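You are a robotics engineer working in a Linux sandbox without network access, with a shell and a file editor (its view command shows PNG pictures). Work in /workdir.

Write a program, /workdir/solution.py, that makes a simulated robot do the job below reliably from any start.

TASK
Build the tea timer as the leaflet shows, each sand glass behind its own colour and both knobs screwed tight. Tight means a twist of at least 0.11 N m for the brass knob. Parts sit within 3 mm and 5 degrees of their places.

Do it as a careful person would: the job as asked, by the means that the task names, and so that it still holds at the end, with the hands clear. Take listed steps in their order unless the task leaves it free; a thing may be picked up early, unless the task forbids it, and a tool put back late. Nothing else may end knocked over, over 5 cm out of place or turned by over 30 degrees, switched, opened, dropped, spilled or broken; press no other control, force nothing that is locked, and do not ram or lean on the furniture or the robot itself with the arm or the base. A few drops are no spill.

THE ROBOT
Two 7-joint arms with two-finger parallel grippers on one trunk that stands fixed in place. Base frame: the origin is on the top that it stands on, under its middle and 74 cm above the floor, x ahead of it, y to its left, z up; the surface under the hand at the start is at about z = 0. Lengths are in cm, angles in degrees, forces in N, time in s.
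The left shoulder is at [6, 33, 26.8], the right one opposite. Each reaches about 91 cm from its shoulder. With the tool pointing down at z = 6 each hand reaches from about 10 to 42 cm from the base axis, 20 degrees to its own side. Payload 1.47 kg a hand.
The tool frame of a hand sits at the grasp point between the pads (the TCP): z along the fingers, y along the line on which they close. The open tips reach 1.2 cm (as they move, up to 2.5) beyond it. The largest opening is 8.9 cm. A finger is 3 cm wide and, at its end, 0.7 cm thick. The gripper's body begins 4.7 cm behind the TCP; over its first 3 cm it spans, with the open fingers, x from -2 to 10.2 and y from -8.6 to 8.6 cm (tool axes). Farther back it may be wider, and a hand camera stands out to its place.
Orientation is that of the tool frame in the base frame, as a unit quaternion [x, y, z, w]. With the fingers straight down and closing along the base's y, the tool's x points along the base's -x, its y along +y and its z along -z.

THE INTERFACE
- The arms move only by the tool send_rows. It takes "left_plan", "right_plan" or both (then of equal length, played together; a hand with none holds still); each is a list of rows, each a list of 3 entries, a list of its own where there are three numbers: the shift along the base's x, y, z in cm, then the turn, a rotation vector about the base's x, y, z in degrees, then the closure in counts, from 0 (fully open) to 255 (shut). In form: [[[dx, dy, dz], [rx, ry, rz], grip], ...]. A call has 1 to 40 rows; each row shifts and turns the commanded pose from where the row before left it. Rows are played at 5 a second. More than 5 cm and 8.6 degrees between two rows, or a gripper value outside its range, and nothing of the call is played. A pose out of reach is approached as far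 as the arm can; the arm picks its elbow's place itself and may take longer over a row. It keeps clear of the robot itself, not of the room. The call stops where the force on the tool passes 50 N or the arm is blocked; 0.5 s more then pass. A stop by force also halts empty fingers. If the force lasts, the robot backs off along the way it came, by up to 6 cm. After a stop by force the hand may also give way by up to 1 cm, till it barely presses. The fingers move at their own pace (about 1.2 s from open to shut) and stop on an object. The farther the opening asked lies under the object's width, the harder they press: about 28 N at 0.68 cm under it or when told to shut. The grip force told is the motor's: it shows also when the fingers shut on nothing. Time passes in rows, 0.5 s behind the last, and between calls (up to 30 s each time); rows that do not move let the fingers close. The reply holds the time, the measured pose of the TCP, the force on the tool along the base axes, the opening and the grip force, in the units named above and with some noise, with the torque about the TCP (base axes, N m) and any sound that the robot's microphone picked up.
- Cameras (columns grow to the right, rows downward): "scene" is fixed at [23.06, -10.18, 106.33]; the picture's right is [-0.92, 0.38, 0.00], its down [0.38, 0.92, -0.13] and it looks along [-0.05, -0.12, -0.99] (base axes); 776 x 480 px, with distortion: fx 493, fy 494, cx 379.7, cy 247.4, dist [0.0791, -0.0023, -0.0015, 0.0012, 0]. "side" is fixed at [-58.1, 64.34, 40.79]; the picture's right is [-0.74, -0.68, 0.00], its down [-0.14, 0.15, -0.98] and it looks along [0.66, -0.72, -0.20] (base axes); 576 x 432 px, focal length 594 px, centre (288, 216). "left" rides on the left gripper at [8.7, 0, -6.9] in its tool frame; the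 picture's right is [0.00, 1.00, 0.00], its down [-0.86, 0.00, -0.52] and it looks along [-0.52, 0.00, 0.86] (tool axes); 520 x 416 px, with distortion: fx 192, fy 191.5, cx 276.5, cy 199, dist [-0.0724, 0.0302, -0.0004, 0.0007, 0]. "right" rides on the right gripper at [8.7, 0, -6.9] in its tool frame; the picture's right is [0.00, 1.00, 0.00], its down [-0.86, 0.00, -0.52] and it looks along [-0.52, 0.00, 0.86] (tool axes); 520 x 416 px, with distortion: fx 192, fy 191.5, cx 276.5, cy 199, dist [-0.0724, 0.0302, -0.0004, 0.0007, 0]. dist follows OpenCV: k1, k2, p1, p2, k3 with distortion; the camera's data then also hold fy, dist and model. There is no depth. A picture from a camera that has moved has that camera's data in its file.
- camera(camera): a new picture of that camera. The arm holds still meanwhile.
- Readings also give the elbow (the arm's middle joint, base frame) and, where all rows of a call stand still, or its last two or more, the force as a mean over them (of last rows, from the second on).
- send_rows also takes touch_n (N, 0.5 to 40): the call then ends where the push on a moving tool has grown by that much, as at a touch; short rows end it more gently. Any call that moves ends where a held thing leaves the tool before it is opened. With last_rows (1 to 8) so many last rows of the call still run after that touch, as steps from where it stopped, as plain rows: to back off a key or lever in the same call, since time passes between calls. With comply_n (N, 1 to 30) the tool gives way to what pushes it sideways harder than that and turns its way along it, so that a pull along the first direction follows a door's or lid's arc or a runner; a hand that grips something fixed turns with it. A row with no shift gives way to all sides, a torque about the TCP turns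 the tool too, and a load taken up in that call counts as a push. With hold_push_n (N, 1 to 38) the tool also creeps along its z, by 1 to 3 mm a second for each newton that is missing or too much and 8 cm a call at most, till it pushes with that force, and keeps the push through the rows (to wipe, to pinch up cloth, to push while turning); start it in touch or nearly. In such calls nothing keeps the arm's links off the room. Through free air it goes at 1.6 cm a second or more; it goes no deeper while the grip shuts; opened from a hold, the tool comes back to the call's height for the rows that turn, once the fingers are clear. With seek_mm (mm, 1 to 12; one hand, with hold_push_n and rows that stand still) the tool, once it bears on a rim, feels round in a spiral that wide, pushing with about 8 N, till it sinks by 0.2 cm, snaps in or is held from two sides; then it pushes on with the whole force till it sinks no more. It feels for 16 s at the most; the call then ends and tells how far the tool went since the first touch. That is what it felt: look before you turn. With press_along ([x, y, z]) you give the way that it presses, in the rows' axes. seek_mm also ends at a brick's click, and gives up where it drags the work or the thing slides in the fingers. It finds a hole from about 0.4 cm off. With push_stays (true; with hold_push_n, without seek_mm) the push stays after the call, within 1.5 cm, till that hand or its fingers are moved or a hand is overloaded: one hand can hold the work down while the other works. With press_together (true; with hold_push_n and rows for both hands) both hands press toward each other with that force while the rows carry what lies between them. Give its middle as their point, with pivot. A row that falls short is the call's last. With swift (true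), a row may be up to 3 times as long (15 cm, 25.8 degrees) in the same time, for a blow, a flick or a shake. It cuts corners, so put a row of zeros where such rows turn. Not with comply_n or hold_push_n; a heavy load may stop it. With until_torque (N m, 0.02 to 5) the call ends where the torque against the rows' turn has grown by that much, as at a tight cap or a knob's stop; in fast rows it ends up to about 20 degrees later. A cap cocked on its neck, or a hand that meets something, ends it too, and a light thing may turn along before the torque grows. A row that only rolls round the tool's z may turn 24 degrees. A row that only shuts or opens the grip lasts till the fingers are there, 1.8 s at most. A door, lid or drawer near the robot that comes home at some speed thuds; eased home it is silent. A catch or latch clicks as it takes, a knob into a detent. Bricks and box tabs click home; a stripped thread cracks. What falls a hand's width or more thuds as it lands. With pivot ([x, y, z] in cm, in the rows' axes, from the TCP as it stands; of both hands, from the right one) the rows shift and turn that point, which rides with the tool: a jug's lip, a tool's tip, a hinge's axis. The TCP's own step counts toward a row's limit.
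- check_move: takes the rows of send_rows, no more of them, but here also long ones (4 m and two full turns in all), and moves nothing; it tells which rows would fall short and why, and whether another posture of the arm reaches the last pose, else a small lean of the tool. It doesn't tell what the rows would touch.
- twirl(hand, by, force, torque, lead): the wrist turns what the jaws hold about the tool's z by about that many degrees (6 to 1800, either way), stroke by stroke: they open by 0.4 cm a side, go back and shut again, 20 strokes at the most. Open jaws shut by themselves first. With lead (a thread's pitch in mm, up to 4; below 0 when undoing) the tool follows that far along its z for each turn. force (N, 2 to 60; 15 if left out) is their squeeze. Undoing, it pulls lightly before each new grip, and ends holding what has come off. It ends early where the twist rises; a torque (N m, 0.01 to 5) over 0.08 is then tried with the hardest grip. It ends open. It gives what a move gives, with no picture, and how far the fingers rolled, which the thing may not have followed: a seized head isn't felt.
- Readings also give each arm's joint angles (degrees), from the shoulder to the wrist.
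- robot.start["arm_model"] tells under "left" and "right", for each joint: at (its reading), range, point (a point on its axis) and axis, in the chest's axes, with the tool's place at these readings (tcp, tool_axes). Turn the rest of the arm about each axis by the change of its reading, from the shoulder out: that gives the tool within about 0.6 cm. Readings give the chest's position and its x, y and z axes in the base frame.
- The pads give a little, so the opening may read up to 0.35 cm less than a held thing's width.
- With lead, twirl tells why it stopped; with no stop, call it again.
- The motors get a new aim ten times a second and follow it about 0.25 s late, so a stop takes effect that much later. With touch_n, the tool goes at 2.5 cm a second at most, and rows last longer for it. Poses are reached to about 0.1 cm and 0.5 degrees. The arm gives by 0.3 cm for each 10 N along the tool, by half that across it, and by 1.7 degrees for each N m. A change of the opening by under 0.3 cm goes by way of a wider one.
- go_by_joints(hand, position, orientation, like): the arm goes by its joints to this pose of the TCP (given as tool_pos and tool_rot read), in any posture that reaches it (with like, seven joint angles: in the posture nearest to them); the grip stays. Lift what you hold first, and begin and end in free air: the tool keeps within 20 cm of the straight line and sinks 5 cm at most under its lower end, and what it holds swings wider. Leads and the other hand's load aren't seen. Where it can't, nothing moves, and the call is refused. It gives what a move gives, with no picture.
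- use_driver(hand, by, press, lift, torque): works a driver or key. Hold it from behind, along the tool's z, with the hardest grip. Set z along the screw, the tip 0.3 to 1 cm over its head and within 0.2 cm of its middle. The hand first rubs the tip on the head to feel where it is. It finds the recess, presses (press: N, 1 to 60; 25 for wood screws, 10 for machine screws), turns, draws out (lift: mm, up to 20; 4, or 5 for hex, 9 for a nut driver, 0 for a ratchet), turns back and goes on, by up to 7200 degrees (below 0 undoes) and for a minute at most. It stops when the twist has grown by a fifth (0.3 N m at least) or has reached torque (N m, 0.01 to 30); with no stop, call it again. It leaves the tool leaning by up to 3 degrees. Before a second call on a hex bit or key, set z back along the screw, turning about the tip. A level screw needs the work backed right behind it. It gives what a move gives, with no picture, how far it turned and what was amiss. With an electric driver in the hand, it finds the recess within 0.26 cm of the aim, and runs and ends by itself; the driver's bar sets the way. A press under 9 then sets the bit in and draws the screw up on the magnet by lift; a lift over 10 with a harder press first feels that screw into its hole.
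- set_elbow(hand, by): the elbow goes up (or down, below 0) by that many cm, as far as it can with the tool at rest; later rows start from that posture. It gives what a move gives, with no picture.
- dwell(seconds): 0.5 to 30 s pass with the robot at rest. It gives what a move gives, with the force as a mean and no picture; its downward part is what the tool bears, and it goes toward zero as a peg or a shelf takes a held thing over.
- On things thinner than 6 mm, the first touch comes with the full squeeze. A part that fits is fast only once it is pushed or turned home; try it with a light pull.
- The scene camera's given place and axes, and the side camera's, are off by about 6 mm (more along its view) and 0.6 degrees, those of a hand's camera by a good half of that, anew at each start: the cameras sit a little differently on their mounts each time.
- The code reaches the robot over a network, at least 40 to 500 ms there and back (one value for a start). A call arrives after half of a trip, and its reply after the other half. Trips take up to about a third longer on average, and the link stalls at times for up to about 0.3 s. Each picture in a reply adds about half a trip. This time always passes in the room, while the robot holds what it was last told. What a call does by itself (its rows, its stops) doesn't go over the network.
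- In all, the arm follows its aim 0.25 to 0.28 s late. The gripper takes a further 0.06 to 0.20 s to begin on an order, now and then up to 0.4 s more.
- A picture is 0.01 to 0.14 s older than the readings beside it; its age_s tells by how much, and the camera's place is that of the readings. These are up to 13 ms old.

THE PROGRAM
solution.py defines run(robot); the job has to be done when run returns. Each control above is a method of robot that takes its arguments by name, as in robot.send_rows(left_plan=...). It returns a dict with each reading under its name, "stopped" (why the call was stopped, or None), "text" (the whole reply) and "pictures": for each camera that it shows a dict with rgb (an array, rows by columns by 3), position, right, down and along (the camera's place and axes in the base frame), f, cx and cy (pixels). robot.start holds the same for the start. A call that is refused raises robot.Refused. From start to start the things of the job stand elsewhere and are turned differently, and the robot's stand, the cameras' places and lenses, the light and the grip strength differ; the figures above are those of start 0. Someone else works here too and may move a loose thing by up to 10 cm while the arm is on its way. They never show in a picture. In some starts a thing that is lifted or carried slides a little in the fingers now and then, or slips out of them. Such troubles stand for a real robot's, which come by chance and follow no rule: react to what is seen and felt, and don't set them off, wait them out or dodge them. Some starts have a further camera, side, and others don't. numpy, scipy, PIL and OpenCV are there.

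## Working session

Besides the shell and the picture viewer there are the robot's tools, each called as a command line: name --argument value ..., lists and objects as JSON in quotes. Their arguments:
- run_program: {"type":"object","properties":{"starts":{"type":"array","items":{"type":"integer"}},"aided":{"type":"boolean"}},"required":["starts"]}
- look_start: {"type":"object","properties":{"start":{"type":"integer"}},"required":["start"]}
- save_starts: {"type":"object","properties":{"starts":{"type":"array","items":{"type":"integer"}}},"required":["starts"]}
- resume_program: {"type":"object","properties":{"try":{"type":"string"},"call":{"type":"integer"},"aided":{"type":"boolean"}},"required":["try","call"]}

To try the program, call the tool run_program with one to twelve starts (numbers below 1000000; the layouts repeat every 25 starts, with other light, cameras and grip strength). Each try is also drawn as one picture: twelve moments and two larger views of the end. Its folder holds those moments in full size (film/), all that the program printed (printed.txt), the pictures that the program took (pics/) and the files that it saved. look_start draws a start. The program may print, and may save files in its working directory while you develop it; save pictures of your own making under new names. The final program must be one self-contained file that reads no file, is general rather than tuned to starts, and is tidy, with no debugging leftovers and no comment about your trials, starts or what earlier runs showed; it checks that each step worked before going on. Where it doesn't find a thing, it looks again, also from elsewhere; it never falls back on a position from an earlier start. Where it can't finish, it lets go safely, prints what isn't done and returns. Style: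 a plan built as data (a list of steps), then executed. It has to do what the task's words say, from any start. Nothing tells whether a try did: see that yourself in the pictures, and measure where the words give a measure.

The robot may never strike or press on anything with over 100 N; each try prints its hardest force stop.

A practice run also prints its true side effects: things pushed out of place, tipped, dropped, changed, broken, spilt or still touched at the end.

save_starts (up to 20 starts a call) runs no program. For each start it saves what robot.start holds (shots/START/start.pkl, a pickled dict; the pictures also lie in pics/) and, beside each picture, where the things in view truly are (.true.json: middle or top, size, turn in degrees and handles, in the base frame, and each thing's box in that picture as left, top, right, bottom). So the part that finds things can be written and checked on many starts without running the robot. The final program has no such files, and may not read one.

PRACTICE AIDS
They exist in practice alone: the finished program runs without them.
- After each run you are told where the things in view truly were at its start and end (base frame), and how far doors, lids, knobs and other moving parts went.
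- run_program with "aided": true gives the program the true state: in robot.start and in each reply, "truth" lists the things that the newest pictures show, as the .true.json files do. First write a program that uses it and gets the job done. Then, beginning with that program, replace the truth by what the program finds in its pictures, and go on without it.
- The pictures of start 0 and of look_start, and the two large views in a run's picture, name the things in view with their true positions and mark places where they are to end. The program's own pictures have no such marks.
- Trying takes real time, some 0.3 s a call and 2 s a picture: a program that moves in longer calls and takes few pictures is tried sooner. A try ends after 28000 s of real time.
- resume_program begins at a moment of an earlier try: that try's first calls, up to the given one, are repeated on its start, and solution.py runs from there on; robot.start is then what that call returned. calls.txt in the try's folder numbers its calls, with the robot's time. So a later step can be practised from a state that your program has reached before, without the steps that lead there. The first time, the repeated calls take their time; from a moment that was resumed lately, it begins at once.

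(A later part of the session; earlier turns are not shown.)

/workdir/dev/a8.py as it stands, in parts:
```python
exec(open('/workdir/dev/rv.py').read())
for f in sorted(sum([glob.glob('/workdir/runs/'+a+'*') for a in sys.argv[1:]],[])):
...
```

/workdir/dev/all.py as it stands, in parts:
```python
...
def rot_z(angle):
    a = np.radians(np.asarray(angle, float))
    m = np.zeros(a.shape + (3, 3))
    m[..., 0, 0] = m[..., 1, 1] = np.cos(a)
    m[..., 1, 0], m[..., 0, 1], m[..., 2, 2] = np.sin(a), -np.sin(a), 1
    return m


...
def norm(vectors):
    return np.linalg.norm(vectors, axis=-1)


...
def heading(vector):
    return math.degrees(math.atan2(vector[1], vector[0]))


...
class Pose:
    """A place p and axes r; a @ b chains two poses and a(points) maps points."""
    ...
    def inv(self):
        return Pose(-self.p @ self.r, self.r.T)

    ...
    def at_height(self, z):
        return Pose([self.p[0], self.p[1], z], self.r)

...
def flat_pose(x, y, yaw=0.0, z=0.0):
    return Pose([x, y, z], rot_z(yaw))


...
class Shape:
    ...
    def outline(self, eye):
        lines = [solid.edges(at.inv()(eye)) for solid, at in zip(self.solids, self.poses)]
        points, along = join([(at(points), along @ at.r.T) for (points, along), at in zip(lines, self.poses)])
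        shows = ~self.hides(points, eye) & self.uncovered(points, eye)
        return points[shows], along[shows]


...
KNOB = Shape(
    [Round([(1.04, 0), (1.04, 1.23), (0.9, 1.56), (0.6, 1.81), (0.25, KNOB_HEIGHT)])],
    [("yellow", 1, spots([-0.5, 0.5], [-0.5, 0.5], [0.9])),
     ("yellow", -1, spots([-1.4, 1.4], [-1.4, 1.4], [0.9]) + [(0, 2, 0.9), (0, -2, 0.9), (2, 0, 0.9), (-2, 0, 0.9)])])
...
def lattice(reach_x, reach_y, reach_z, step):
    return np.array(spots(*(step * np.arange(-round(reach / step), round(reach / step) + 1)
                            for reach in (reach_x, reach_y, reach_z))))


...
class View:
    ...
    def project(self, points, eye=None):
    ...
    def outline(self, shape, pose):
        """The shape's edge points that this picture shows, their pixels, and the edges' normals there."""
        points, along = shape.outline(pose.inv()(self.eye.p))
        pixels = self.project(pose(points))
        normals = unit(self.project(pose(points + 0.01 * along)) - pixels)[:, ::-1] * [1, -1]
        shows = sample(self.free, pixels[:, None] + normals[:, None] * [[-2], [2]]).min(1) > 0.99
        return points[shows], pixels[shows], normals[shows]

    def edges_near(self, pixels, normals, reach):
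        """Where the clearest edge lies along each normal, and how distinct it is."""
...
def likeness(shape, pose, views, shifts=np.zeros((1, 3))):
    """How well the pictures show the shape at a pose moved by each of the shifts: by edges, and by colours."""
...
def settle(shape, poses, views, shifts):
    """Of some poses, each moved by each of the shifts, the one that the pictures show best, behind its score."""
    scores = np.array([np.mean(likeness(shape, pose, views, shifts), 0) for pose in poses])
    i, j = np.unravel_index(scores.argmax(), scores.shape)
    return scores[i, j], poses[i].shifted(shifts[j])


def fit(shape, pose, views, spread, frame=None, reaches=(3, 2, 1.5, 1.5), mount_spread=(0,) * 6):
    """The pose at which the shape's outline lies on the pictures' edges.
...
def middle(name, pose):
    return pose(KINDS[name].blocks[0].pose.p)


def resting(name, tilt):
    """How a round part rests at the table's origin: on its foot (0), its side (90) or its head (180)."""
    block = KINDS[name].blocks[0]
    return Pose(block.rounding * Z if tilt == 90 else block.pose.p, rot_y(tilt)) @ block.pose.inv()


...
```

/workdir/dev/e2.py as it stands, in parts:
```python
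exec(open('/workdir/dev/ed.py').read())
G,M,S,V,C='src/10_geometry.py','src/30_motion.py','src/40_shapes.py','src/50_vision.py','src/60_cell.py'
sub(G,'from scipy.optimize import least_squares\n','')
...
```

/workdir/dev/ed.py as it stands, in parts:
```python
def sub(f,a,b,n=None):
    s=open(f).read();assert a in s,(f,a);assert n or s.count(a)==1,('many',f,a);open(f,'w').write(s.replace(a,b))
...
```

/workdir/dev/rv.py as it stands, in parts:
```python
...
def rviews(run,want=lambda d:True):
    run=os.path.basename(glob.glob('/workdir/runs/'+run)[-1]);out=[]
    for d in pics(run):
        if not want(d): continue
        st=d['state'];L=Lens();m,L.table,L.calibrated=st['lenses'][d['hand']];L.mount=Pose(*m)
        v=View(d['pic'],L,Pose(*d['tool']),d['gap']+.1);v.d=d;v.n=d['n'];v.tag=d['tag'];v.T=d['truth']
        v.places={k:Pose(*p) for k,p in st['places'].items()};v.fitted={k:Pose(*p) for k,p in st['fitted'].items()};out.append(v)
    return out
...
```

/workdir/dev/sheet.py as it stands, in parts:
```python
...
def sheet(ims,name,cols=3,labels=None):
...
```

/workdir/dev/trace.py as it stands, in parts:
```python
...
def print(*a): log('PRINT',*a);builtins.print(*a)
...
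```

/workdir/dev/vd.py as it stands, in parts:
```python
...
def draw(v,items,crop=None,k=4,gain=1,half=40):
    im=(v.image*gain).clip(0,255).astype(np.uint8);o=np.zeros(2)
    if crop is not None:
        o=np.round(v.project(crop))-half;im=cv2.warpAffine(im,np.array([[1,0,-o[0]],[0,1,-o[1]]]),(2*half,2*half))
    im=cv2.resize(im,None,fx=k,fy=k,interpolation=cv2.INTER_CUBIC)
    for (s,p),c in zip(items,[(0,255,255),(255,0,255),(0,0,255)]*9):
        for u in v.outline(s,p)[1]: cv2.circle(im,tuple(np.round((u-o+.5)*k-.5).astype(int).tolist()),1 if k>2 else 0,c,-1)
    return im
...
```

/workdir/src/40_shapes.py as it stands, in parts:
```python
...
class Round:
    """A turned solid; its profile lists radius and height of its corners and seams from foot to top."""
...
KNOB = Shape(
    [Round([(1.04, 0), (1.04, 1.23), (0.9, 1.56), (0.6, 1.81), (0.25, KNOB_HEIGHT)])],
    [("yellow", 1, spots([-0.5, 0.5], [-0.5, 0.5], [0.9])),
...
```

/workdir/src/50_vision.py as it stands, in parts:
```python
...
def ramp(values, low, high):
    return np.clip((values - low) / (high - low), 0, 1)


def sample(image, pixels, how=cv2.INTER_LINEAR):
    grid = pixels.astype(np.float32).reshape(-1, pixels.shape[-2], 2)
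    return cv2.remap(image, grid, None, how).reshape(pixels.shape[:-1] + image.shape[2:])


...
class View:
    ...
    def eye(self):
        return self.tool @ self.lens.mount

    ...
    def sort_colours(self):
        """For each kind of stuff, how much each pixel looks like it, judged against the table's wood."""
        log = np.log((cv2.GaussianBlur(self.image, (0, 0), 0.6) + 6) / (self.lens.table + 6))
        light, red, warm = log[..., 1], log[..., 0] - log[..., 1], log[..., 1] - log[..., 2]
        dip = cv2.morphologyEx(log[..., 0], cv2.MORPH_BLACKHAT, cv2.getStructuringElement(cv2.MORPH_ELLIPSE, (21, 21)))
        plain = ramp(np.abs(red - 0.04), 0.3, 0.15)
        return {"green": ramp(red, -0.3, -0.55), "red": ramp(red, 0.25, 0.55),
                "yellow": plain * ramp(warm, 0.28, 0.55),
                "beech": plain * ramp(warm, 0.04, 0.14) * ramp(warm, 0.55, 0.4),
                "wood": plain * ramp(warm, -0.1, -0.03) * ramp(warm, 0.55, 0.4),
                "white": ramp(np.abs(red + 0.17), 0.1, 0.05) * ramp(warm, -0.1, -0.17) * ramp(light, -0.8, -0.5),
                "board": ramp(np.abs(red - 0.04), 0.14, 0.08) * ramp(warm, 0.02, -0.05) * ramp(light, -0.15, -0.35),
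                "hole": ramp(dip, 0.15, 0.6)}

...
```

```bash
cd /workdir && cat src/70_skills.py
```

```text
# ---------------------------------------------------------------------------- handling the parts

# width: what the fingers close on; grips: (cost, the tool's pose on the part); headings: the turns that leave it
# the same; body: spheres round it; meets and seats: the heights of its foot where it first meets the timer and
# where it comes to rest on it; slack: how far above its seat it may seem to stop and yet be home.
Part = namedtuple("Part", "width height grips headings body meets seats slack")
ANY_HEADING = range(0, 360, 15)
REACH = 2.45
GENTLE, FIRM = 2.5, 7
TAPS, PUSHES = 18, 16
SNUG, TIGHT, TIGHTEST = 0.07, 0.135, 0.19


def grips(tip, leans, offsets=(0,), lean_cost=0.2, cost=0):
    """Grips with the finger tips this far above a part's foot."""
    return [(cost + abs(offset) / 1.3 + lean_cost * abs(lean),
             Pose([offset, 0, tip + 1.5 * abs(math.sin(math.radians(lean))) * (tip < 1)],
                  pointing_down(0) @ rot_y(lean)) @ Pose(-REACH * Z)) for lean in leans for offset in offsets]


def slanted_grip(spot, yaw, lean):
    """A leaning pose of the tool round something low on a spot, the fingers' corners just over the ground."""
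    axes = pointing_down(yaw) @ rot_y(lean)
    slant = axes[:, 2] * [1, 1, 0]
    return Pose(spot + 1.3 * slant + (0.2 + 1.5 * norm(slant)) * Z, axes) @ Pose(-REACH * Z)


GLASS_PART = Part(2.07, GLASS_LENGTH, grips(7.35, (0, 15, -15)), ANY_HEADING, beads(Z, 9 * Z, 1.1, 5),
                  BASE_TOP, SOCKET_FLOOR, 0.45)
SPINDLE_PART = Part(1.64, SPINDLE_LENGTH, grips(6.0, (0, 15, -15)), ANY_HEADING, beads(0.8 * Z, 8 * Z, 0.9, 5),
                    ROD_TOP, BASE_TOP, 0.55)
BAR_PART = Part(3.4, BAR_THICKNESS, grips(-0.8, (0, 25, -25), (0, 2.5, -2.5)) + grips(0.15, [0], (0, 2, -2), cost=30),
                (0, 180), beads([-8.7, 0, 0.4], [8.7, 0, 0.4], 1.6, 9), ROD_TOP, BASE_TOP + SPINDLE_LENGTH, 0.25)
KNOB_PART = Part(2.07, KNOB_HEIGHT, grips(0.2, (0, 15, -15), lean_cost=0.4), ANY_HEADING, beads(Z, Z, 1.1, 1),
                 ROD_TOP, ROD_TOP - 0.3, 0.3)


class Carrying:
    """Taking up one loose part, and setting it down again."""

    def __init__(self, cell, name, part):
        self.cell, self.name, self.part = cell, name, part
        self.arm, self.grip = cell.worker, None

    @property
    def opening(self):
        return self.part.width + 1.3

    @property
    def pose(self):
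        """Where the held part is."""
        return self.arm.pose @ self.grip.inv()

    def body(self, grip):
        spheres = np.array(self.part.body)
        return np.column_stack([grip.inv()(spheres[:, :3]), spheres[:, 3]])

    def twins(self, pose):
        return [pose @ flat_pose(0, 0, yaw) for yaw in self.part.headings]

    def stances(self, arm, poses, grip, gap=None, then=None):
        """The ways in which an arm can hold the part at any of these poses."""
        return arm.stances([Option(pose @ grip, note=pose) for pose in poses], gap or self.part.width + 0.8,
                           self.cell.boxes([self.name]), self.body(grip), then=then)

    def approach(self, stances):
        """Takes the hand above one of the stances; returns the part's pose that goes with it."""
        option = self.arm.take_up(stances)
        if not option:
            raise Trouble(f"the {self.arm.hand} arm finds no way for the {self.name}")
        return option.note

    def choices(self, some_grips):
        """Each arm with each grip behind what that costs, cheapest first."""
        return sorted(((cost + (arm.hand == "left") + 2 * (arm is not self.cell.worker), arm, grip)
                       for cost, grip in some_grips for arm in self.cell.arms.values()), key=lambda c: c[0])

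    def choose_grip(self, some_grips, sources, targets):
        """The arm, grip and stances at the sources that serve best for the way to the targets, if any."""
        least, best = np.inf, None
        for cost, arm, grip in self.choices(some_grips):
            if cost + 0.5 > least:
                break
            there = self.stances(arm, sources, grip, self.opening) and self.stances(arm, targets(arm, grip), grip)
            if there and cost + there[0].cost < least:
                here = self.stances(arm, sources, grip, self.opening, there[0].joints)
                if here and cost + there[0].cost + here[0].cost < least:
                    least, best = cost + there[0].cost + here[0].cost, (arm, grip, here)
        return best

    def grasp(self, choice):
        """Looks at the part from just above, takes hold of it in the chosen way and lifts it."""
        if not choice:
            raise Trouble(f"no arm can take hold of the {self.name}")
        cell, (arm, grip, stances) = self.cell, choice
        self.arm = arm
        cell.calibrate(arm)
        arm.set_gap(self.opening + 1.5)
        stands = cell.places[self.name] = self.approach(stances)
        top = stands(np.array(self.part.body)[:, :3])[:, 2].max() + 1
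        hover = (stands @ grip).at_height(top + 5)
        arm.move(hover)
        if not cell.confirm(self.name, [cell.look(arm)]):
            raise Missing(self.name)
        goal = cell.places[self.name] @ grip
        arm.set_gap(self.opening)
        if arm.move(goal.at_height(top + 3.6), goal, step=0.5, touch_n=GENTLE):
            if arm.pose.p[2] > goal.p[2] + 0.3:
                raise Missing(self.name)
            arm.move(arm.aim.shifted(0.15 * Z))
        arm.set_gap(0)
        if abs(arm.gap - self.part.width + 0.15) > 0.35:
            raise Missing(self.name)
        self.grip = cell.places[self.name].inv() @ arm.pose
        self.grip.p[1] = 0
        arm.load = self.body(self.grip)
        arm.move(arm.aim.shifted(5 * Z), step=1)
        self.feel_part()

    def has_slipped_out(self):
        return self.arm.gap < self.part.width - 0.6

    def feel_part(self):
        if self.has_slipped_out():
            raise Trouble(f"the {self.name} has slipped out of the fingers")

    def release(self):
        self.arm.set_gap(self.part.width + 0.8)
        self.grip, self.arm.load = None, NO_LOAD

    def free_rests(self, arm, grip, tilt=0):
        """Poses of the part at this tilt on roomy spots of the table, as low as the fingers allow."""
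        points = np.array(spots(range(16, 47, 2), range(-56, 57, 2), [0.5]))
        room = gap_to_boxes(points[:, None], 0, self.cell.boxes([self.name])[1:])
        room = np.minimum(room, (self.cell.walls() - points @ np.array([X, Y, -Y]).T).min(1) - 5)
        merit = np.minimum(room, 10) - 0.3 * np.abs(norm((points - SHOULDER[arm.hand])[:, :2]) - 36)
        merit[room < 4 + 3 * (self.part is BAR_PART or tilt == 90 and self.part is not KNOB_PART)] = -np.inf
        rest, hand = resting(self.name, tilt), hand_spheres(self.part.width)
        rest = rest.shifted(max(0.25 - ((rest @ grip)(hand[:, :3])[:, 2] - hand[:, 3]).min(), 0) * Z)
        rests = []
        while np.isfinite(merit.max()) and len(rests) < 48:
            spot = points[merit.argmax()]
            rests += [flat_pose(*spot[:2], yaw) @ rest for yaw in range(0, 360, 30)]
            merit[norm(points - spot) < 12] = -np.inf
        return rests

    def set_down(self, rests):
        """Puts the held part down at one of the rests, by touch."""
        arm = self.arm
        rest = self.approach(self.stances(arm, rests, self.grip, then=arm.joints))
        goal = rest @ self.grip
        arm.move(goal.shifted(3 * Z))
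        arm.move(goal.shifted(-0.6 * Z), step=0.2, touch_n=GENTLE)
        arm.move(arm.aim.shifted(0.1 * Z))
        self.feel_part()
        self.cell.places[self.name] = rest
        self.release()
        arm.set_gap(self.opening + 1.5)
        arm.withdraw()

    def turn_over(self):
        """Gives the fallen part a quarter turn toward standing, or lays it where there is room for that."""
        cell, pose = self.cell, self.cell.places[self.name]
        lies = pose.tilt < 135
        pose = Pose(pose.p, rot_z(heading(pose.r[:, 2])) @ rot_y(pose.tilt))
        sources = [pose] if lies else self.twins(pose)
        leaning = self.low_grips(pose, (45, 55, 35, 62))
        if lies and (choice := self.choose_grip(leaning, sources, self.free_rests)):
            self.grasp(choice)
            self.set_down(self.free_rests(self.arm, self.grip))
        else:
            self.grasp(self.choose_grip(self.low_grips(pose, (0, 20, -20)) * lies + leaning, sources, self.handy_rests))
            self.set_down(self.handy_rests(self.arm, self.grip))
        if not cell.find_again(self.name):
            raise Missing(self.name)

    def low_grips(self, pose, leans):
        """Grips near the fallen part's head, with the hand leaning to that side and the camera above or below."""
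        spot = pose(max(self.part.height - 2.4, 0.75) * Z)
        spot[2] = self.cell.level(spot) if self.part is KNOB_PART else spot[2] - self.part.width / 2
        yaw = heading(pose.r[:, 1]) - 90
        return [(i + 2 * (side < 0), pose.inv() @ slanted_grip(spot, yaw + 90 - 90 * side, -side * lean))
                for i, lean in enumerate(leans) for side in (1, -1)]

    def handy_rests(self, arm, grip):
        """Poses on its side from which the part can be stood up."""
        next_grip = self.low_grips(resting(self.name, 90), [45])[0][1]
        return [stance.option.note for stance in self.stances(arm, self.free_rests(arm, grip, 90), next_grip)[:12]]

    def recover(self, trouble):
        """Gets the hand clear after a trouble, and looks for what has gone astray."""
        cell, arm, astray = self.cell, self.cell.worker, getattr(trouble, "name", None)
        arm.force()
        dropped = self.grip and self.has_slipped_out()
        if dropped:
            astray, cell.places[self.name] = self.name, flat_pose(*self.pose.p[:2])
            self.release()
        if not self.grip:
            arm.set_gap(max(arm.gap, self.part.width + 0.8))
        arm.withdraw()
        if not self.grip:
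            arm.set_gap(FULL_GAP)
        if astray and not cell.find_again(astray):
            raise Missing(astray)
        for name, error in cell.review().items() if dropped else ():
            if error is None and cell.find_again(name):
                del cell.fitted[name]
                cell.done.discard(name)

    def let_go(self):
        """Sets down the part if it is still held."""
        if self.grip and not self.has_slipped_out():
            self.set_down(self.free_rests(self.arm, self.grip, 90 * round(self.pose.tilt / 90)))


class Hunch:
    """How likely each shift of a part, along and across the fingers, is to take it over its opening."""

    def __init__(self):
        self.shifts = lattice(0.6, 0.32, 0, 0.04)
        self.chances = (1 + norm(self.shifts / [0.16, 0.11, 1]) ** 2) ** -2

    def nearness(self, shifts, width):
        return np.exp(-(norm(shifts - self.shifts) / width) ** 2)

    def best(self):
        return self.shifts[np.argmax(self.nearness(self.shifts[:, None], 0.09) @ self.chances)]

    def rule_out(self, shift):
        self.chances *= 1 - 0.9 * self.nearness(shift * [1, 1, 0], 0.08)


class Fitting(Carrying):
    """The way of one part from where it stands to its seat on the timer."""

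    def __init__(self, cell, name, part, x):
        super().__init__(cell, name, part)
        self.seat = Pose([x, ROW_Y, part.seats])

    def carry_out(self):
        self.pick()
        self.push_home(self.insert())
        self.release()
        error = self.check(self.seat)
        if error > self.part.slack:
            self.cell.places[self.name] = self.cell.pose_of(self.name).shifted(error * Z)
            del self.cell.fitted[self.name]
            raise Trouble(f"the {self.name} sits too high")

    def pick(self):
        cell = self.cell
        if self.grip:
            return
        for _ in range(4):
            if cell.places[self.name].tilt < 45:
                return self.grasp(self.choose_grip(self.part.grips, self.twins(cell.places[self.name]),
                                                   lambda *_: self.twins(cell.places["base"] @ self.seat)))
            self.turn_over()
        raise Trouble(f"the {self.name} won't stand")

    def look_at_base(self, reach=0.9):
        view = self.cell.look(self.arm)
        if not self.cell.confirm("base", [view], reach):
            raise Missing("base")
        return view

    def look_at_part(self, view, swings):
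        """Checks how the part sits in the fingers, where it may have slid and, if it swings, turned."""
        pose, views = self.pose, [View(view.picture, view.lens, view.tool, self.arm.gap + 0.1)]
        shape = self.cell.among_timer(self.name, KINDS[self.name].held or KINDS[self.name].shape, pose)
        pads = Pose(self.arm.pose(1.5 * Z), pose.r)
        turns = np.array([0, -1.5, 1.5, -3, 3, -4.5, 4.5, -6, 6, -8, 8, -10, 10] if swings else [0])
        slides = np.arange(-1.5, 0.75, 0.1)
        scores = np.array([np.mean(likeness(shape, nudged(pose, [0, 0, 0, 0, turn, 0], pads), views,
                                            np.outer(slides, Z)), 0) for turn in turns])
        scores -= 0.008 * np.abs(turns)[:, None] + 0.08 * np.abs(slides)
        i, j = np.unravel_index(scores.argmax(), scores.shape)
        seen = fit(shape, nudged(pose, [0, 0, slides[j], 0, turns[i], 0], pads), views,
                   [0.07, 0.03, 0.3, 0.1, 1.5 * swings, 0.3], pads)
        change = pose.inv() @ seen
        self.note("in hand", scores[0, 15], scores.max(), change.p, turn_of(change.r))
        if likeness(shape, seen, views)[0] > 0.35 and (not -0.1 < change.p[2] < 0.2 or change.tilt > 1.5):
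            self.grip = seen.inv() @ self.arm.pose

    def bring_to_seat(self):
        """Brings the part to just over its seat; returns the part's pose where it will meet the timer."""
        cell, arm, is_bar = self.cell, self.arm, self.part is BAR_PART
        base = cell.places["base"]
        seat = self.approach(self.stances(arm, self.twins(base @ self.seat), self.grip, then=arm.joints))
        meeting = base.inv() @ seat.at_height(self.part.meets)
        self.feel_part()
        if is_bar:
            arm.move(next(filter(arm.is_clear, (arm.aim @ Pose(by * Y) for by in (11, -11, 8, -8))), arm.aim))
        self.look_at_part(self.look_at_base(), swings=self.part is not KNOB_PART)
        goal = cell.places["base"] @ meeting.shifted(1.5 * Z) @ self.grip
        arm.move(goal.at_height(arm.aim.p[2]), goal)
        self.look_at_part(cell.look(arm) if is_bar else self.look_at_base(0.3), swings=is_bar)
        return cell.places["base"] @ meeting

    def is_caught(self):
        """Whether the held part is hemmed in to both sides, as a knob is by the end of its rod."""
        arm, rest, along = self.arm, self.arm.aim, self.pose.r[:, 0]
        pushes = []
        for side in (1, -1):
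            arm.move(rest.shifted(0.06 * Z + side * 0.2 * along), step=0.1)
            pushes.append(arm.force() @ along)
        arm.move(rest, step=0.1)
        self.note("caught", np.array(pushes))
        return pushes[1] - pushes[0] > 2.5

    def insert(self):
        """Lowers the part lightly, and again a little aside, until it goes in; returns the tool's pose at home."""
        arm, part, hunch = self.arm, self.part, Hunch()
        meeting = self.bring_to_seat()
        for _ in range(TAPS):
            goal = meeting @ Pose(hunch.best()) @ self.grip
            arm.move(arm.aim.at_height(goal.p[2] + 0.5), goal.shifted(0.5 * Z))
            arm.true_up()
            touched = arm.move(goal.shifted(-0.7 * Z), step=0.12, touch_n=GENTLE)
            self.feel_part()
            reached = meeting.inv()(self.pose.p)
            depth = -reached[2]
            self.note("tap", hunch.best()[:2], "depth", depth, "at", reached[:2])
            if depth > 0.1 and (not touched and part is not KNOB_PART or self.is_caught()):
                return goal.shifted((part.seats - part.meets) * Z)
            if not touched:
                raise Missing("base")
            hunch.rule_out(reached)
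            if depth < -0.15:
                self.grip = self.grip.shifted(-depth * Z)
        raise Trouble(f"the {self.name} doesn't go in")

    def push_home(self, goal):
        """Lowers the inserted part to its seat; where it snags, eases off and gives way to the side."""
        arm = self.arm
        for _ in range(PUSHES):
            touched = arm.move(goal.shifted(-0.7 * Z), step=0.3, touch_n=FIRM)
            self.feel_part()
            self.note("seated", arm.pose.p[2] - goal.p[2], arm.reading("contact_force"))
            if not touched:
                raise Missing("base")
            if arm.pose.p[2] < goal.p[2] + self.part.slack:
                return
            arm.move(arm.aim.shifted(0.15 * Z))
            goal = goal.shifted(0.05 * np.clip(arm.force(), -2, 2) * [1, 1, 0])
            arm.move(goal.at_height(arm.aim.p[2]))
        raise Trouble(f"the {self.name} doesn't go all the way down")

    def check(self, seat):
        """Lifts the hand off and looks whether the part is in its place; returns by how much it is too high."""
        cell, arm = self.cell, self.arm
        cell.places[self.name], cell.fitted[self.name] = cell.places["base"] @ seat, seat
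        arm.move(arm.aim.shifted(3 * Z), step=1)
        arm.move(arm.aim.shifted(5 * Z))
        arm.set_gap(self.opening + 1.5)
        error = cell.seat_error(self.name, [self.look_at_base()])
        if error is None or error > self.part.slack:
            error = cell.review()[self.name]
        if error is None:
            del cell.fitted[self.name]
            raise Missing(self.name)
        return error


class Screwing(Fitting):
    """The way of a knob on to its rod and down the thread."""

    def carry_out(self):
        if self.name not in self.cell.fitted:
            self.start_thread()
        home = self.seat.at_height(BAR_PART.seats + BAR_THICKNESS)
        stroke = self.reach_round(home.shifted(0.35 * Z))
        tight = self.screw_down(stroke)
        self.release()
        if self.check(home) > self.part.slack or not tight:
            raise Trouble(f"the {self.name} isn't screwed down")

    def start_thread(self):
        """Sets the knob on its rod and gives it a first turn."""
        self.pick()
        self.insert()
        try:
            stroke = self.stroke_range(self.pose.p)
            self.wind_back(stroke)
            self.turn(stroke, SNUG)
        finally:
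            self.release()
            self.check(self.seat)

    def reach_round(self, seat):
        """Puts the open fingers round the knob on its rod; returns the stroke through which they can turn."""
        cell = self.cell
        arm, grip, stances = self.choose_turning_grip(cell.places["base"] @ seat)
        self.arm, before = arm, cell.places["base"]
        cell.calibrate(arm)
        knob = self.approach(stances)
        arm.move((knob @ grip).shifted(5 * Z))
        self.look_at_base()
        knob = cell.places["base"] @ before.inv() @ knob
        arm.set_gap(self.opening)
        if arm.move((knob @ grip).shifted(3 * Z), knob @ grip, step=0.5, touch_n=FIRM):
            raise Trouble(f"the fingers don't get round the {self.name}")
        return self.stroke_range(knob.p)

    def choose_turning_grip(self, pose):
        """The arm, the grip and the stances at the knob that leave the most room to turn."""
        least, best = np.inf, None
        for cost, arm, grip in self.choices(self.part.grips):
            if cost + 0.5 > least:
                break
            stances = self.stances(arm, self.twins(pose), grip, self.opening)
            yaws = np.array([stance.option.note.yaw for stance in stances])
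            rolls = np.array([stance.joints[6] for stance in stances])
            near = (np.abs(wrap(yaws - yaws[:, None])) < 65) & (np.abs(rolls - rolls[:, None]) < 90)
            stances = sorted((stance._replace(cost=stance.cost + 0.8 * (9 - count))
                              for stance, count in zip(stances, near.sum(1))), key=lambda stance: stance.cost)
            if stances and cost + stances[0].cost < least:
                least, best = cost + stances[0].cost, (arm, grip, stances)
        if not best:
            raise Trouble(f"no arm can turn the {self.name}")
        self.note("turning", least, best[0].hand, 180 - best[1].tilt)
        return best

    def stroke_range(self, axis):
        """Poses of the tool round a knob's axis, clockwise, as far both ways as the arm can turn."""
        arm, skip, ways = self.arm, ["base", self.name, *self.cell.fitted], []
        for way in (1, -1):
            poses = [nudged(arm.aim, [0, 0, 0, 0, 0, way * angle], Pose(axis)) for angle in range(8, 210, 8)]
            ways.append(poses[:arm.clear_for(poses, skip)])
        while len(ways[0]) + len(ways[1]) > 26:
            max(ways, key=len).pop()
        self.note("range", len(ways[0]) * 8, len(ways[1]) * 8)
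        if not ways[0] + ways[1]:
            raise Trouble(f"there is no room to turn the {self.name}")
        return ways[0][::-1] + [arm.aim] + ways[1]

    def wind_back(self, stroke):
        now = min(range(len(stroke)), key=lambda i: norm(turn_of(stroke[i].r @ self.arm.aim.r.T)))
        self.arm.move(*stroke[now::-1], turn_step=8.5)

    def turn(self, stroke, torque, step=8.5):
        """Turns the held knob through a stroke, bearing down a little; tells whether the twist stopped it."""
        return self.arm.move(*(pose.shifted(-0.12 * Z) for pose in stroke[1:]), turn_step=step, until_torque=torque)

    def screw_down(self, stroke):
        """Turns the knob, stroke by stroke, until it is snug and then tight; tells whether it got tight."""
        twists, stage = (SNUG, TIGHT, TIGHTEST), 0
        for _ in range(450 // max(len(stroke) - 1, 5)):
            self.wind_back(stroke)
            self.arm.set_gap(0 if stage else self.part.width - 0.55)
            if self.arm.gap < self.part.width - 0.4:
                break
            stopped = self.turn(stroke[:9 - 2 * stage], twists[stage], 2) if stage else self.turn(stroke, SNUG)
            if stage: self.note("tight", _, stage, stopped, self.arm.reading("grip_force"))
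            if twists[stage] == TIGHTEST:
                return True
            stage = stage + 1 if stopped else 0
            self.release()
        return False
```

```bash
cd /workdir && cat dev/trace.py dev/mk.sh dev/ed.py dev/env.py dev/vd.py dev/rv.py dev/sum.sh dev/lg.sh dev/st.py dev/res1.py dev/a10.py
```

```text
# ======================= development trace (not part of the final program)
import pickle,time,traceback,builtins
np.set_printoptions(precision=2,suppress=True,linewidth=200)
_LOG=open('log.txt','w');_PICS=[];_STATE={};_C=[None]
def log(*a):
    c=_C[0];builtins.print(c.n,'%.0fs'%c.readings['time_s'],*['%.2f'%x if isinstance(x,float) else x for x in a],file=_LOG,flush=True)
def print(*a): log('PRINT',*a);builtins.print(*a)
_TN={'base':'timer base','top bar':'top bar','leaflet':'tea timer leaflet','large board':'spindle board','small board':'sand glass board'}
def _tn(name): return _TN.get(name) or ('spindle' if 'spindle' in name else 'brass knob' if 'knob' in name else name.replace(' ',' sand '))
def _mid(name): return [0,9.65,13.25] if name=='leaflet' else [0,0,6.3 if name=='base' else KINDS[name].blocks[0].pose.p[2]]
def terr(name,pose):
    T=[t for t in _C[0].T if t['name']==_tn(name)]
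    if not T: return ''
    t=min(T,key=lambda t:norm(pose(_mid(name))-t['centre']))
    return 'T-est %s tilt %s'%(np.array(t['centre'])-pose(_mid(name)),t.get('tilt'))+(' yaw %.1f'%wrap(t['yaw']-pose.yaw) if name=='base' else '')
_init,_call,_look,_confirm,_find=Cell.__init__,Cell.call,Cell.look,Cell.confirm,Cell.find
def _i(s,robot): s.n=0;s.T=robot.start.get('truth',[]);_C[0]=s;_init(s,robot)
def _c(s,name,**k):
    s.n+=1
    try: r=_call(s,name,**k)
    except s.robot.Refused as e: log('REFUSED',name,str(e)[:80]);raise
    s.T=r.get('truth',s.T)
    extra=[l[:110] for l in r['text'].split('\n') if not l.startswith(('left_','right_','time_s','chest','left joints allow','right joints allow','taken','head pan','every row','truth')) and 'asked' not in l]
    if extra: log(name,extra)
    return r
def _l(s,arm,*a,**k):
    v=_look(s,arm,*a,**k);p=dict(v.picture);p['png']=cv2.imencode('.png',p.pop('rgb'))[1]
    _PICS.append(dict(n=s.n,tag=traceback.extract_stack()[-2].name,hand=arm.hand,pic=p,tool=(v.tool.p,v.tool.r),gap=arm.gap,truth=s.T,state=_state(s)));return v
def _pr(p): return None if p is None else (p.p,p.r)
def _state(s): return dict(places={k:_pr(p) for k,p in s.places.items()},fitted={k:_pr(p) for k,p in s.fitted.items()},lenses={h:(_pr(l.mount),l.table,l.calibrated) for h,l in s.lenses.items()},done=set(s.done),aims={h:(_pr(a.aim),a.closure) for h,a in s.arms.items()},holders=[(_pr(b.pose),b.half,b.rounding) for b in s.holders],worker=s.worker.hand,readings={k:v for k,v in s.readings.items() if k.startswith(('left_','right_','time'))})
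def _cf(s,name,views,*a,**k):
    old=s.places[name];r=_confirm(s,name,views,*a,**k);p=s.places[name]
    log('confirm',name,r,np.ravel(likeness(s.shape_of(name,p),p,views)),'d',(p.p-old.p)[:2],'%.1f'%wrap(p.yaw-old.yaw),terr(name,p));return r
def _f(s,name,search,**k):
    r=_find(s,name,search,**k);p=s.places.get(name)
    if not r or s.holders: log('find',name,r,*([np.ravel(likeness(s.shape_of(name,p),p,search.views)),p.p,p.tilt,terr(name,p)] if r else []))
    return r
Cell.__init__,Cell.call,Cell.look,Cell.confirm,Cell.find=_i,_c,_l,_cf,_f
Carrying.note=lambda s,*a: log(s.name,*a,terr(s.name,s.pose) if s.grip else '')
_cg=Carrying.choose_grip
def _g(s,*a,**k):
    _STATE[s.cell.n]=dict(_state(s.cell),name=s.name);t=time.process_time();r=_cg(s,*a,**k)
    if not r: log('===== none',s.name,'cpu %.0f'%(time.process_time()-t));return r
    log('=====',s.name,r[0].hand,'lean %.0f'%(180-r[1].tilt),r[1].p,r[2][0].cost,r[2][0].joints.round(),'cpu %.0f'%(time.process_time()-t));return r
Carrying.choose_grip=_g
_run=run
def run(robot):
    try: _run(robot)
    except Exception: log('EXC',traceback.format_exc()[-700:])
    finally:
        log('end');pickle.dump(_PICS,open('pics.pkl','wb'));pickle.dump(_STATE,open('state.pkl','wb'))
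_rec=Carrying.recover
def _r(s,*a,**k):
    try: return _rec(s,*a,**k)
    finally: log('truth',[(t['centre'],t.get('tilt')) for t in s.cell.T if t['name']==_tn(s.name)])
Carrying.recover=_r
_ins=Cell.inspect
def _in(s,name,arm):
    _ins(s,name,arm);p=s.places[name];log('inspect',name,middle(name,p),p.tilt,heading(p.r[:,2]),terr(name,p))
Cell.inspect=_in
def restore(cell,st):
    cell.places={k:Pose(*p) for k,p in st['places'].items()};cell.fitted={k:Pose(*p) for k,p in st['fitted'].items()}
    cell.done=set(st.get('done',cell.fitted))
    for h,(m,t,c) in st['lenses'].items(): l=cell.lenses[h];l.mount=m and Pose(*m);l.table=t;l.calibrated=c
    cell.holders=[Box(Pose(*p),h,r) for p,h,r in st['holders']];cell.worker=cell.arms[st['worker']]
    for h,a in cell.arms.items():
        if 'aims' in st: a.aim,a.closure=Pose(*st['aims'][h][0]),st['aims'][h][1]
        else: a.closure=int(round(255*max(1-a.gap/FULL_GAP,0)))
cd /workdir; cat src/*.py dev/trace.py $@ > solution.py; python -c "compile(open('solution.py').read(),'s','exec')"
def sub(f,a,b,n=None):
    s=open(f).read();assert a in s,(f,a);assert n or s.count(a)==1,('many',f,a);open(f,'w').write(s.replace(a,b))
def cut(f,a,b,new):
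    s=open(f).read();i=s.index(a);j=s.index(b,i) if b else len(s);open(f,'w').write(s[:i]+new+s[j:])
import glob,sys,pickle,json,time
exec(compile(''.join(open(f).read() for f in sorted(glob.glob('/workdir/src/*.py'))),'/workdir/dev/all.py','exec'))
open('/workdir/dev/all.py','w').write(''.join(open(f).read() for f in sorted(glob.glob('/workdir/src/*.py'))))
np.set_printoptions(precision=2,suppress=True,linewidth=200)
exec(open('/workdir/dev/env.py').read())
sys.path.insert(0,'/workdir/dev')
from data import pics
from sheet import sheet
import os
RUNS=sorted(os.path.basename(os.path.dirname(f)) for f in glob.glob('/workdir/runs/01[59]*/pics.pkl'))
def views(run,want=lambda d:True):
    L={'left':Lens(),'right':Lens()};out=[]
    for d in pics(run):
        if d['tag']!='rest' and not want(d): continue
        v=View(d['pic'],L[d['hand']],Pose(*d['tool']),d['gap']);v.d=d;v.tag=d['tag'];v.hand=d['hand'];v.T=d.get('truth');out.append(v)
    return out
def tp(t): return flat_pose(*t['centre'][:2],t['yaw'],t['foot_top_z'][0])
def draw(v,items,crop=None,k=4,gain=1,half=40):
    im=(v.image*gain).clip(0,255).astype(np.uint8);o=np.zeros(2)
    if crop is not None:
        o=np.round(v.project(crop))-half;im=cv2.warpAffine(im,np.array([[1,0,-o[0]],[0,1,-o[1]]]),(2*half,2*half))
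    im=cv2.resize(im,None,fx=k,fy=k,interpolation=cv2.INTER_CUBIC)
    for (s,p),c in zip(items,[(0,255,255),(255,0,255),(0,0,255)]*9):
        for u in v.outline(s,p)[1]: cv2.circle(im,tuple(np.round((u-o+.5)*k-.5).astype(int).tolist()),1 if k>2 else 0,c,-1)
    return im
FREE=[1,1,.3,.3,.3,5]
def calibrated(run):
    V=views(run);B=tp(V[4].T['timer base0'])
    for h in('left','right'):
        C=[v for v in V if v.tag=='cal' and v.hand==h]
        if C: C[0].b=C[0].lens.calibrate(C,B)
    return V
def shp(k): return GLASSES[k.split()[0]] if 'glass' in k else SPINDLE if 'spin' in k else BAR if 'bar' in k else KNOB
exec(open('/workdir/dev/vd.py').read())
def rviews(run,want=lambda d:True):
    run=os.path.basename(glob.glob('/workdir/runs/'+run)[-1]);out=[]
    for d in pics(run):
        if not want(d): continue
        st=d['state'];L=Lens();m,L.table,L.calibrated=st['lenses'][d['hand']];L.mount=Pose(*m)
        v=View(d['pic'],L,Pose(*d['tool']),d['gap']+.1);v.d=d;v.n=d['n'];v.tag=d['tag'];v.T=d['truth']
        v.places={k:Pose(*p) for k,p in st['places'].items()};v.fitted={k:Pose(*p) for k,p in st['fitted'].items()};out.append(v)
    return out
def full(run,ns,name='a',k=1,cols=3):
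    V=rviews(run,lambda d:d['n'] in ns);sheet([cv2.resize(v.image[:335]*1.3,None,fx=k,fy=k) for v in V],name,min(cols,len(V)),['%d %s'%(v.n,v.tag) for v in V])
for d in /workdir/runs/$1*; do echo "== $(basename $d) $(tail -1 $d/log.txt) taps: $(grep " tap " $d/log.txt | awk '{print $3,$4}' | uniq -c | awk '{printf "%s ",$1}') pushes: $(grep " seated " $d/log.txt | awk '{print $3,$4}' | uniq -c | awk '{printf "%s ",$1}')"; grep "TROUBLE\|EXC\|Trouble\|Error\|PRINT\| find \| truth\|stopped\|false snug\|thud" $d/log.txt | grep -v "find base True" | cut -c1-150 | head -${2:-12}; done
d=${1:-$(ls -d /workdir/runs/* | tail -1)}; [ -d $d ] || d=$(ls -d /workdir/runs/*$1 | tail -1); grep -v "confirm base True" $d/log.txt | sed 's/ glass//; s/ spindle/S/; s/ knob/K/; s/depth/d/; s/  */ /g; s/T-est//; s/\[ /[/g; s/ \]/]/g; s/\([^0-9]\)0\.\([0-9]\)/\1.\2/g' | cut -c1-${2:-140}
# usage: st.py run [call] -> lists choose_grip states or writes dev/state_x.py
import sys,pickle,base64
S=pickle.load(open('/workdir/runs/%s/state.pkl'%sys.argv[1],'rb'))
if len(sys.argv)<3: print([(n,s['name']) for n,s in S.items()])
else: open('/workdir/dev/state_x.py','w').write('import base64\nST=pickle.loads(base64.b64decode(%r))\n'%base64.b64encode(pickle.dumps(S[int(sys.argv[2])])))
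def _survey(cell):
    restore(cell,ST);cell.find_again(ST['name'])
Cell.survey=_survey
exec(open('/workdir/dev/env.py').read())
import os;os.chdir('/tmp');exec(open('/workdir/dev/trace.py').read())
print=builtins.print
for run in sorted(glob.glob('/workdir/runs/027*/state.pkl')):
  S=pickle.load(open(run,'rb'));st=[s for s in S.values() if s['name']=='first knob']
  if not st: continue
  class R: start=st[0]['readings']
  cell=Cell(R);restore(cell,st[0]);name='first knob'
  j=Screwing(cell,name,KNOB_PART,-8)
  pose=resting(name,90).shifted(-99*X);g0=j.low_grips(pose,[0])[0][1];g=j.low_grips(pose,[45])[0][1]
  F=j.free_rests(90,g0);out=''
  for i in range(0,len(F),12):
    out+=' %s'%middle(name,F[i])[:2]+str([[len(j.stances(a,F[i:i+12],x)) for x in (g0,g)] for a in cell.arms.values()])
  print(run[-14:-10],out,[p.p[:2] for p in j.free_rests(0,g)[::12]])
```

```bash
cd /workdir && cat dev/data.py dev/sheet.py; cat > dev/b1.py <<'E'
exec(open('/workdir/dev/rv.py').read())
V=rviews('028*',lambda d:d['n']<60)
for v in V: print(v.n,v.tag,v.tool.p,v.tool.yaw,[(t['centre'],t.get('tilt'),t.get('yaw')) for t in v.T if 'knob' in t['name']])
print([t for t in V[3].T if 'knob' in t['name']])
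c=np.array([37.5,-36.9,1.9])
sheet([draw(v,[],c,6,1.3,30) for v in V[3:6]]+[cv2.resize(np.repeat(cv2.warpAffine(v.stuff['yellow'],np.array([[1,0,-(v.project(c)[0]-30)],[0,1,-(v.project(c)[1]-30)]]),(60,60))[...,None],3,2)*255,None,fx=6,fy=6) for v in V[3:6]],'a',3)
E
python dev/b1.py
```

```text
import pickle,cv2,glob,numpy as np
def pics(run):
    out=pickle.load(open(f'/workdir/runs/{run}/pics.pkl','rb'))
    for d in out: d['pic']['rgb']=cv2.imdecode(d['pic'].pop('png'),1);d['run']=run
    return out
import cv2,numpy as np
def sheet(ims,name,cols=3,labels=None):
    h=max(i.shape[0] for i in ims);w=max(i.shape[1] for i in ims);rows=-(-len(ims)//cols)
    S=np.zeros((rows*h,cols*w,3),np.uint8)
    for k,i in enumerate(ims):
        if i.ndim==2: i=np.dstack([i]*3)
        i=np.ascontiguousarray(np.clip(i,0,255).astype(np.uint8)[:,:,::-1])
        if labels: cv2.putText(i,str(labels[k]),(3,14),0,.45,(255,255,0),1)
        S[k//cols*h:k//cols*h+i.shape[0],k%cols*w:k%cols*w+i.shape[1]]=i
    cv2.imwrite('/workdir/pics/'+name+'.png',S)
3 look_from [ 37.74 -32.25  29.96] 90.00017193857624 [([37.5, -36.9, 1.0], 87, 43.0), ([26.5, -44.4, 1.9], 0, 84.0)]
6 look_from [ 42.07 -34.72  29.98] 29.90701520507515 [([37.5, -36.9, 1.0], 87, 43.0), ([26.5, -44.4, 1.9], 0, 84.0)]
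9 look_from [ 42.07 -39.75  30.  ] -29.907100930978704 [([37.5, -36.9, 1.0], 87, 43.0), ([26.5, -44.4, 1.9], 0, 84.0)]
15 look_from [ 37.57 -37.06   7.84] -30.01771272757144 [([37.5, -36.9, 1.0], 87, 43.0), ([26.5, -44.4, 1.9], 0, 84.0)]
24 look_from [ 37.54 -36.85   7.94] -90.0 [([37.5, -36.9, 1.0], 87, 43.0), ([26.5, -44.4, 1.9], 0, 84.0)]
33 look_from [ 37.62 -36.96   8.01] -149.98228727242858 [([37.5, -36.9, 1.0], 87, 43.0), ([26.5, -44.4, 1.9], 0, 84.0)]
43 grasp [ 37.51 -36.96   7.  ] -149.98228727242858 [([37.5, -36.9, 1.0], 87, 43.0), ([26.5, -44.4, 1.9], 0, 84.0)]
55 look_at_base [ 21.04 -11.21  25.98] -95.10578609902366 [([21.0, -11.4, 24.4], 89, 84.0), ([26.5, -44.4, 1.9], 0, 84.0)]
58 look_at_base [ 21.07 -11.4   16.68] -95.10578609902366 [([21.0, -11.6, 15.0], 89, 85.0), ([26.5, -44.4, 1.9], 0, 84.0)]
[{'name': 'brass knob', 'centre': [37.5, -36.9, 1.0], 'size': [2.1, 2.1, 1.9], 'yaw': 43.0, 'tilt': 87, 'foot_top_z': [-0.4, 2.5]}, {'name': 'brass knob', 'centre': [26.5, -44.4, 1.9], 'size': [2.1, 2.1, 1.9], 'yaw': 84.0, 'tilt': 0, 'foot_top_z': [0.9, 2.8]}]
```

View /workdir/pics/a.png

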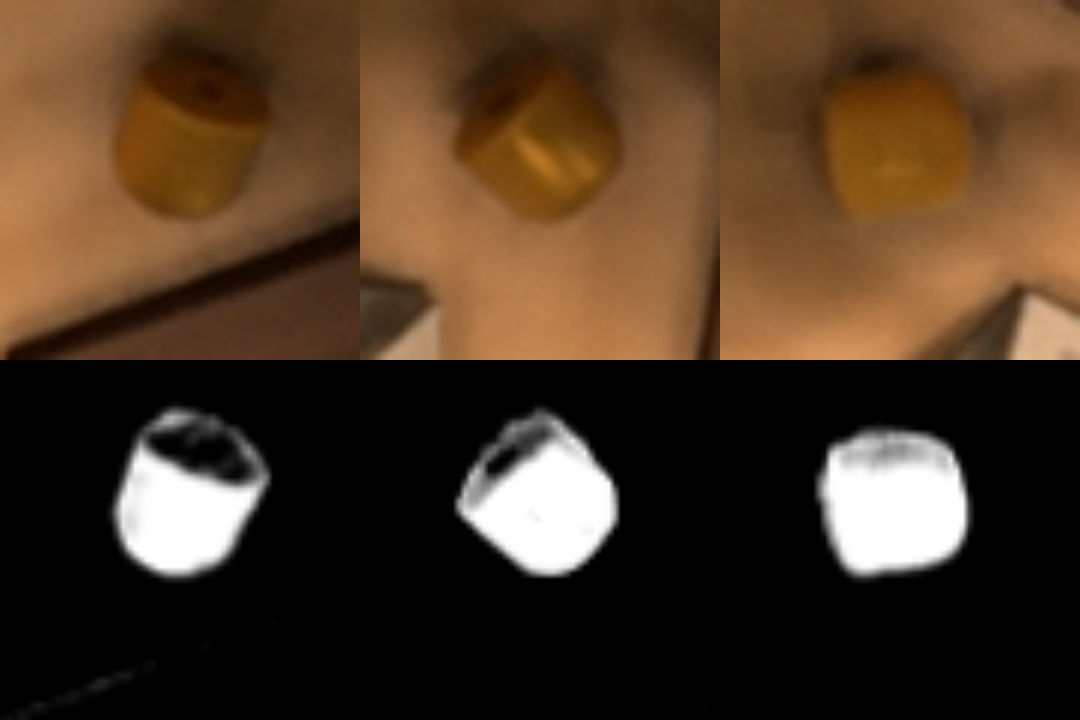

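```bash
cd /workdir && cat > dev/b2.py <<'E'
exec(open('/workdir/dev/rv.py').read())
V=rviews('028*',lambda d:d['n'] in (15,24,33))
name='first knob'
def closeness(shape,pose,views):
    out=[]
    for v in views:
        _,px,n=v.outline(shape,pose);e,d=v.edges_near(px,n,2)
        out.append(d*np.exp(-(norm(e-px)/0.6)**2))
    return np.concatenate(out).mean()
def tryall(V,centre,level,shape=KNOB):
    under=Pose(centre).at_height(level);res=[]
    for yaw,tilt in [(0,0),(0,180)]+[(y,90) for y in range(0,360,20)]:
        g=under@flat_pose(0,0,yaw)@resting(name,tilt)
        g=settle(shape,[g],V,lattice(.6,.6,0,.1))[1]
        p=fit(shape,g,V,[.3,.3,0,0,0,6*(tilt==90)],Pose(middle(name,g)))
        res.append((yaw,tilt,p,likeness(shape,p,V)[0][0],closeness(shape,p,V)))
    return res
R=tryall(V,np.array([37.5,-36.9,1]),0)
for r in R: print(r[0],r[1],middle(name,r[2]),'%.0f'%heading(r[2].r[:,2]),'%.2f %.2f'%r[3:])
b=max(R,key=lambda r:r[4])[2];c=middle(name,b)
sheet([draw(v,[(KNOB,b)],c,6,1.5,25) for v in V]+[draw(v,[(KNOB,R[0][2])],c,6,1.5,25) for v in V],'a',3)
E
python dev/b2.py; grep "inspect\|find" runs/028*/log.txt | head
```

```text
0 0 [ 37.48 -36.94   0.95] 0 0.72 0.35
0 180 [ 37.46 -36.96   0.95] 0 0.43 0.19
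0 90 [ 37.8  -37.14   1.04] -3 0.46 0.24
20 90 [ 37.74 -36.85   1.04] 28 0.49 0.25
40 90 [ 37.66 -36.89   1.04] 40 0.56 0.27
60 90 [ 37.66 -36.87   1.04] 55 0.48 0.21
80 90 [ 37.52 -36.92   1.04] 84 0.35 0.24
100 90 [ 37.48 -36.91   1.04] 105 0.41 0.28
120 90 [ 37.44 -36.89   1.04] 128 0.69 0.42
140 90 [ 37.43 -36.89   1.04] 134 0.68 0.41
160 90 [ 37.43 -36.94   1.04] 157 0.48 0.28
180 90 [ 37.45 -36.95   1.04] 175 0.41 0.26
200 90 [ 37.4  -37.01   1.04] -154 0.50 0.24
220 90 [ 37.44 -36.98   1.04] -138 0.55 0.31
240 90 [ 37.43 -37.01   1.04] -128 0.55 0.30
260 90 [ 37.67 -37.26   1.04] -100 0.56 0.26
280 90 [ 37.69 -37.23   1.04] -80 0.58 0.21
300 90 [ 37.71 -37.23   1.04] -55 0.52 0.30
320 90 [ 37.74 -37.21   1.04] -42 0.55 0.30
340 90 [ 37.76 -37.19   1.04] -27 0.52 0.25
9 378s find first knob True [0.78 0.84] [ 37.63 -37.11   0.  ] 0.00 T-est [-0.13  0.21  0.05] tilt 87
33 404s inspect first knob [ 37.47 -36.94   0.95] 0.00 0.00 T-est [0.03 0.04 0.05] tilt 87
```

View /workdir/pics/a.png

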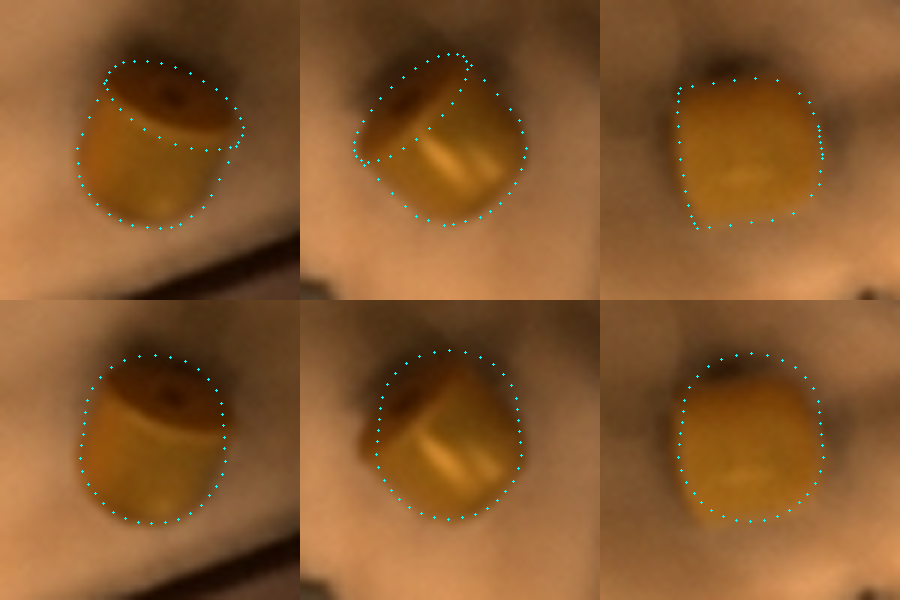

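```bash
cd /workdir && python - <<'E'
exec(open('dev/ed.py').read())
sub('src/40_shapes.py','[Round([(1.04, 0), (1.04, 1.23)','[Round([(0.95, 0), (1.04, 0.18), (1.04, 1.23)')
sub('src/50_vision.py','''                "yellow": plain * ramp(warm, 0.28, 0.55),
''','''                "yellow": plain * ramp(warm, 0.28, 0.55), "brass": ramp(warm, 0.1, 0.8),
''')
E
cat > dev/b3.py <<'E'
exec(open('/workdir/dev/rv.py').read())
name='first knob'
D=rot_z(np.arange(0,360,10))[:,:2,0]
def blob(v,c):
    px=v.project(c+lattice(1.5,1.5,0,.03)@v.eye.r.T)
    px=px[sample(v.stuff['brass'],px)>.5]
    return (px@D.T).max(0)
def misfit(p,v,b):
    px=v.project(p(KNOB.outline(p.inv()(v.eye.p))[0]))
    return norm(np.abs(np.fft.rfft(b-(px@D.T).max(0))[2:7]))/18*norm(v.eye.p-p.p)/192*10
def tryall(V,centre,level):
    under=Pose(centre).at_height(level);res=[];B=[blob(v,centre) for v in V]
    for yaw,tilt in [(0,0),(0,180)]+[(y,90) for y in range(0,360,10)]:
        g=under@flat_pose(0,0,yaw)@resting(name,tilt)
        res.append((yaw,tilt,np.array([misfit(g,v,b) for v,b in zip(V,B)])))
    return res
V=rviews('028*',lambda d:d['n'] in (15,24,33))
R=tryall(V,np.array([37.5,-36.9,1]),0)
for r in R[:2]+sorted(R[2:],key=lambda r:r[2].mean())[:7]: print(*r)
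ims=[]
for run in sorted(glob.glob('/workdir/runs/027*')):
    for v in rviews(os.path.basename(run),lambda d:d['tag']=='grasp' and d['tool'][0][2]<8.5):
        K=[t for t in v.T if 'knob' in t['name'] and norm((v.tool.p-t['centre'])[:2])<2]
        if not K: continue
        c=np.array(K[0]['centre']);R=tryall([v],c,c[2]-.95);print(run[-3:],v.n,R[0][2],R[1][2],min(R[2:],key=lambda r:r[2].mean()))
        o=v.project(c)-22
        ims+=[draw(v,[],c,4,1.3,22),cv2.resize(cv2.warpAffine(v.stuff['brass'],np.array([[1,0,-o[0]],[0,1,-o[1]]]),(44,44))*255,None,fx=4,fy=4)]
sheet(ims[:24],'a',6)
E
python dev/b3.py
```

```text
0 0 [0.98 1.16 1.  ]
0 180 [0.91 0.98 0.91]
130 90 [0.58 0.24 0.44]
140 90 [0.75 0.45 0.51]
120 90 [0.7  0.58 0.77]
310 90 [0.73 0.77 1.07]
320 90 [0.82 0.83 1.03]
40 90 [1.27 0.78 0.66]
150 90 [1.05 0.9  0.8 ]Traceback (most recent call last):
  File "/workdir/dev/b3.py", line 28, in <module>
    sheet(ims[:24],'a',6)
    ~~~~~^^^^^^^^^^^^^^^^
  File "/workdir/dev/sheet.py", line 3, in sheet
    h=max(i.shape[0] for i in ims);w=max(i.shape[1] for i in ims);rows=-(-len(ims)//cols)
ValueError: max() iterable argument is empty
```

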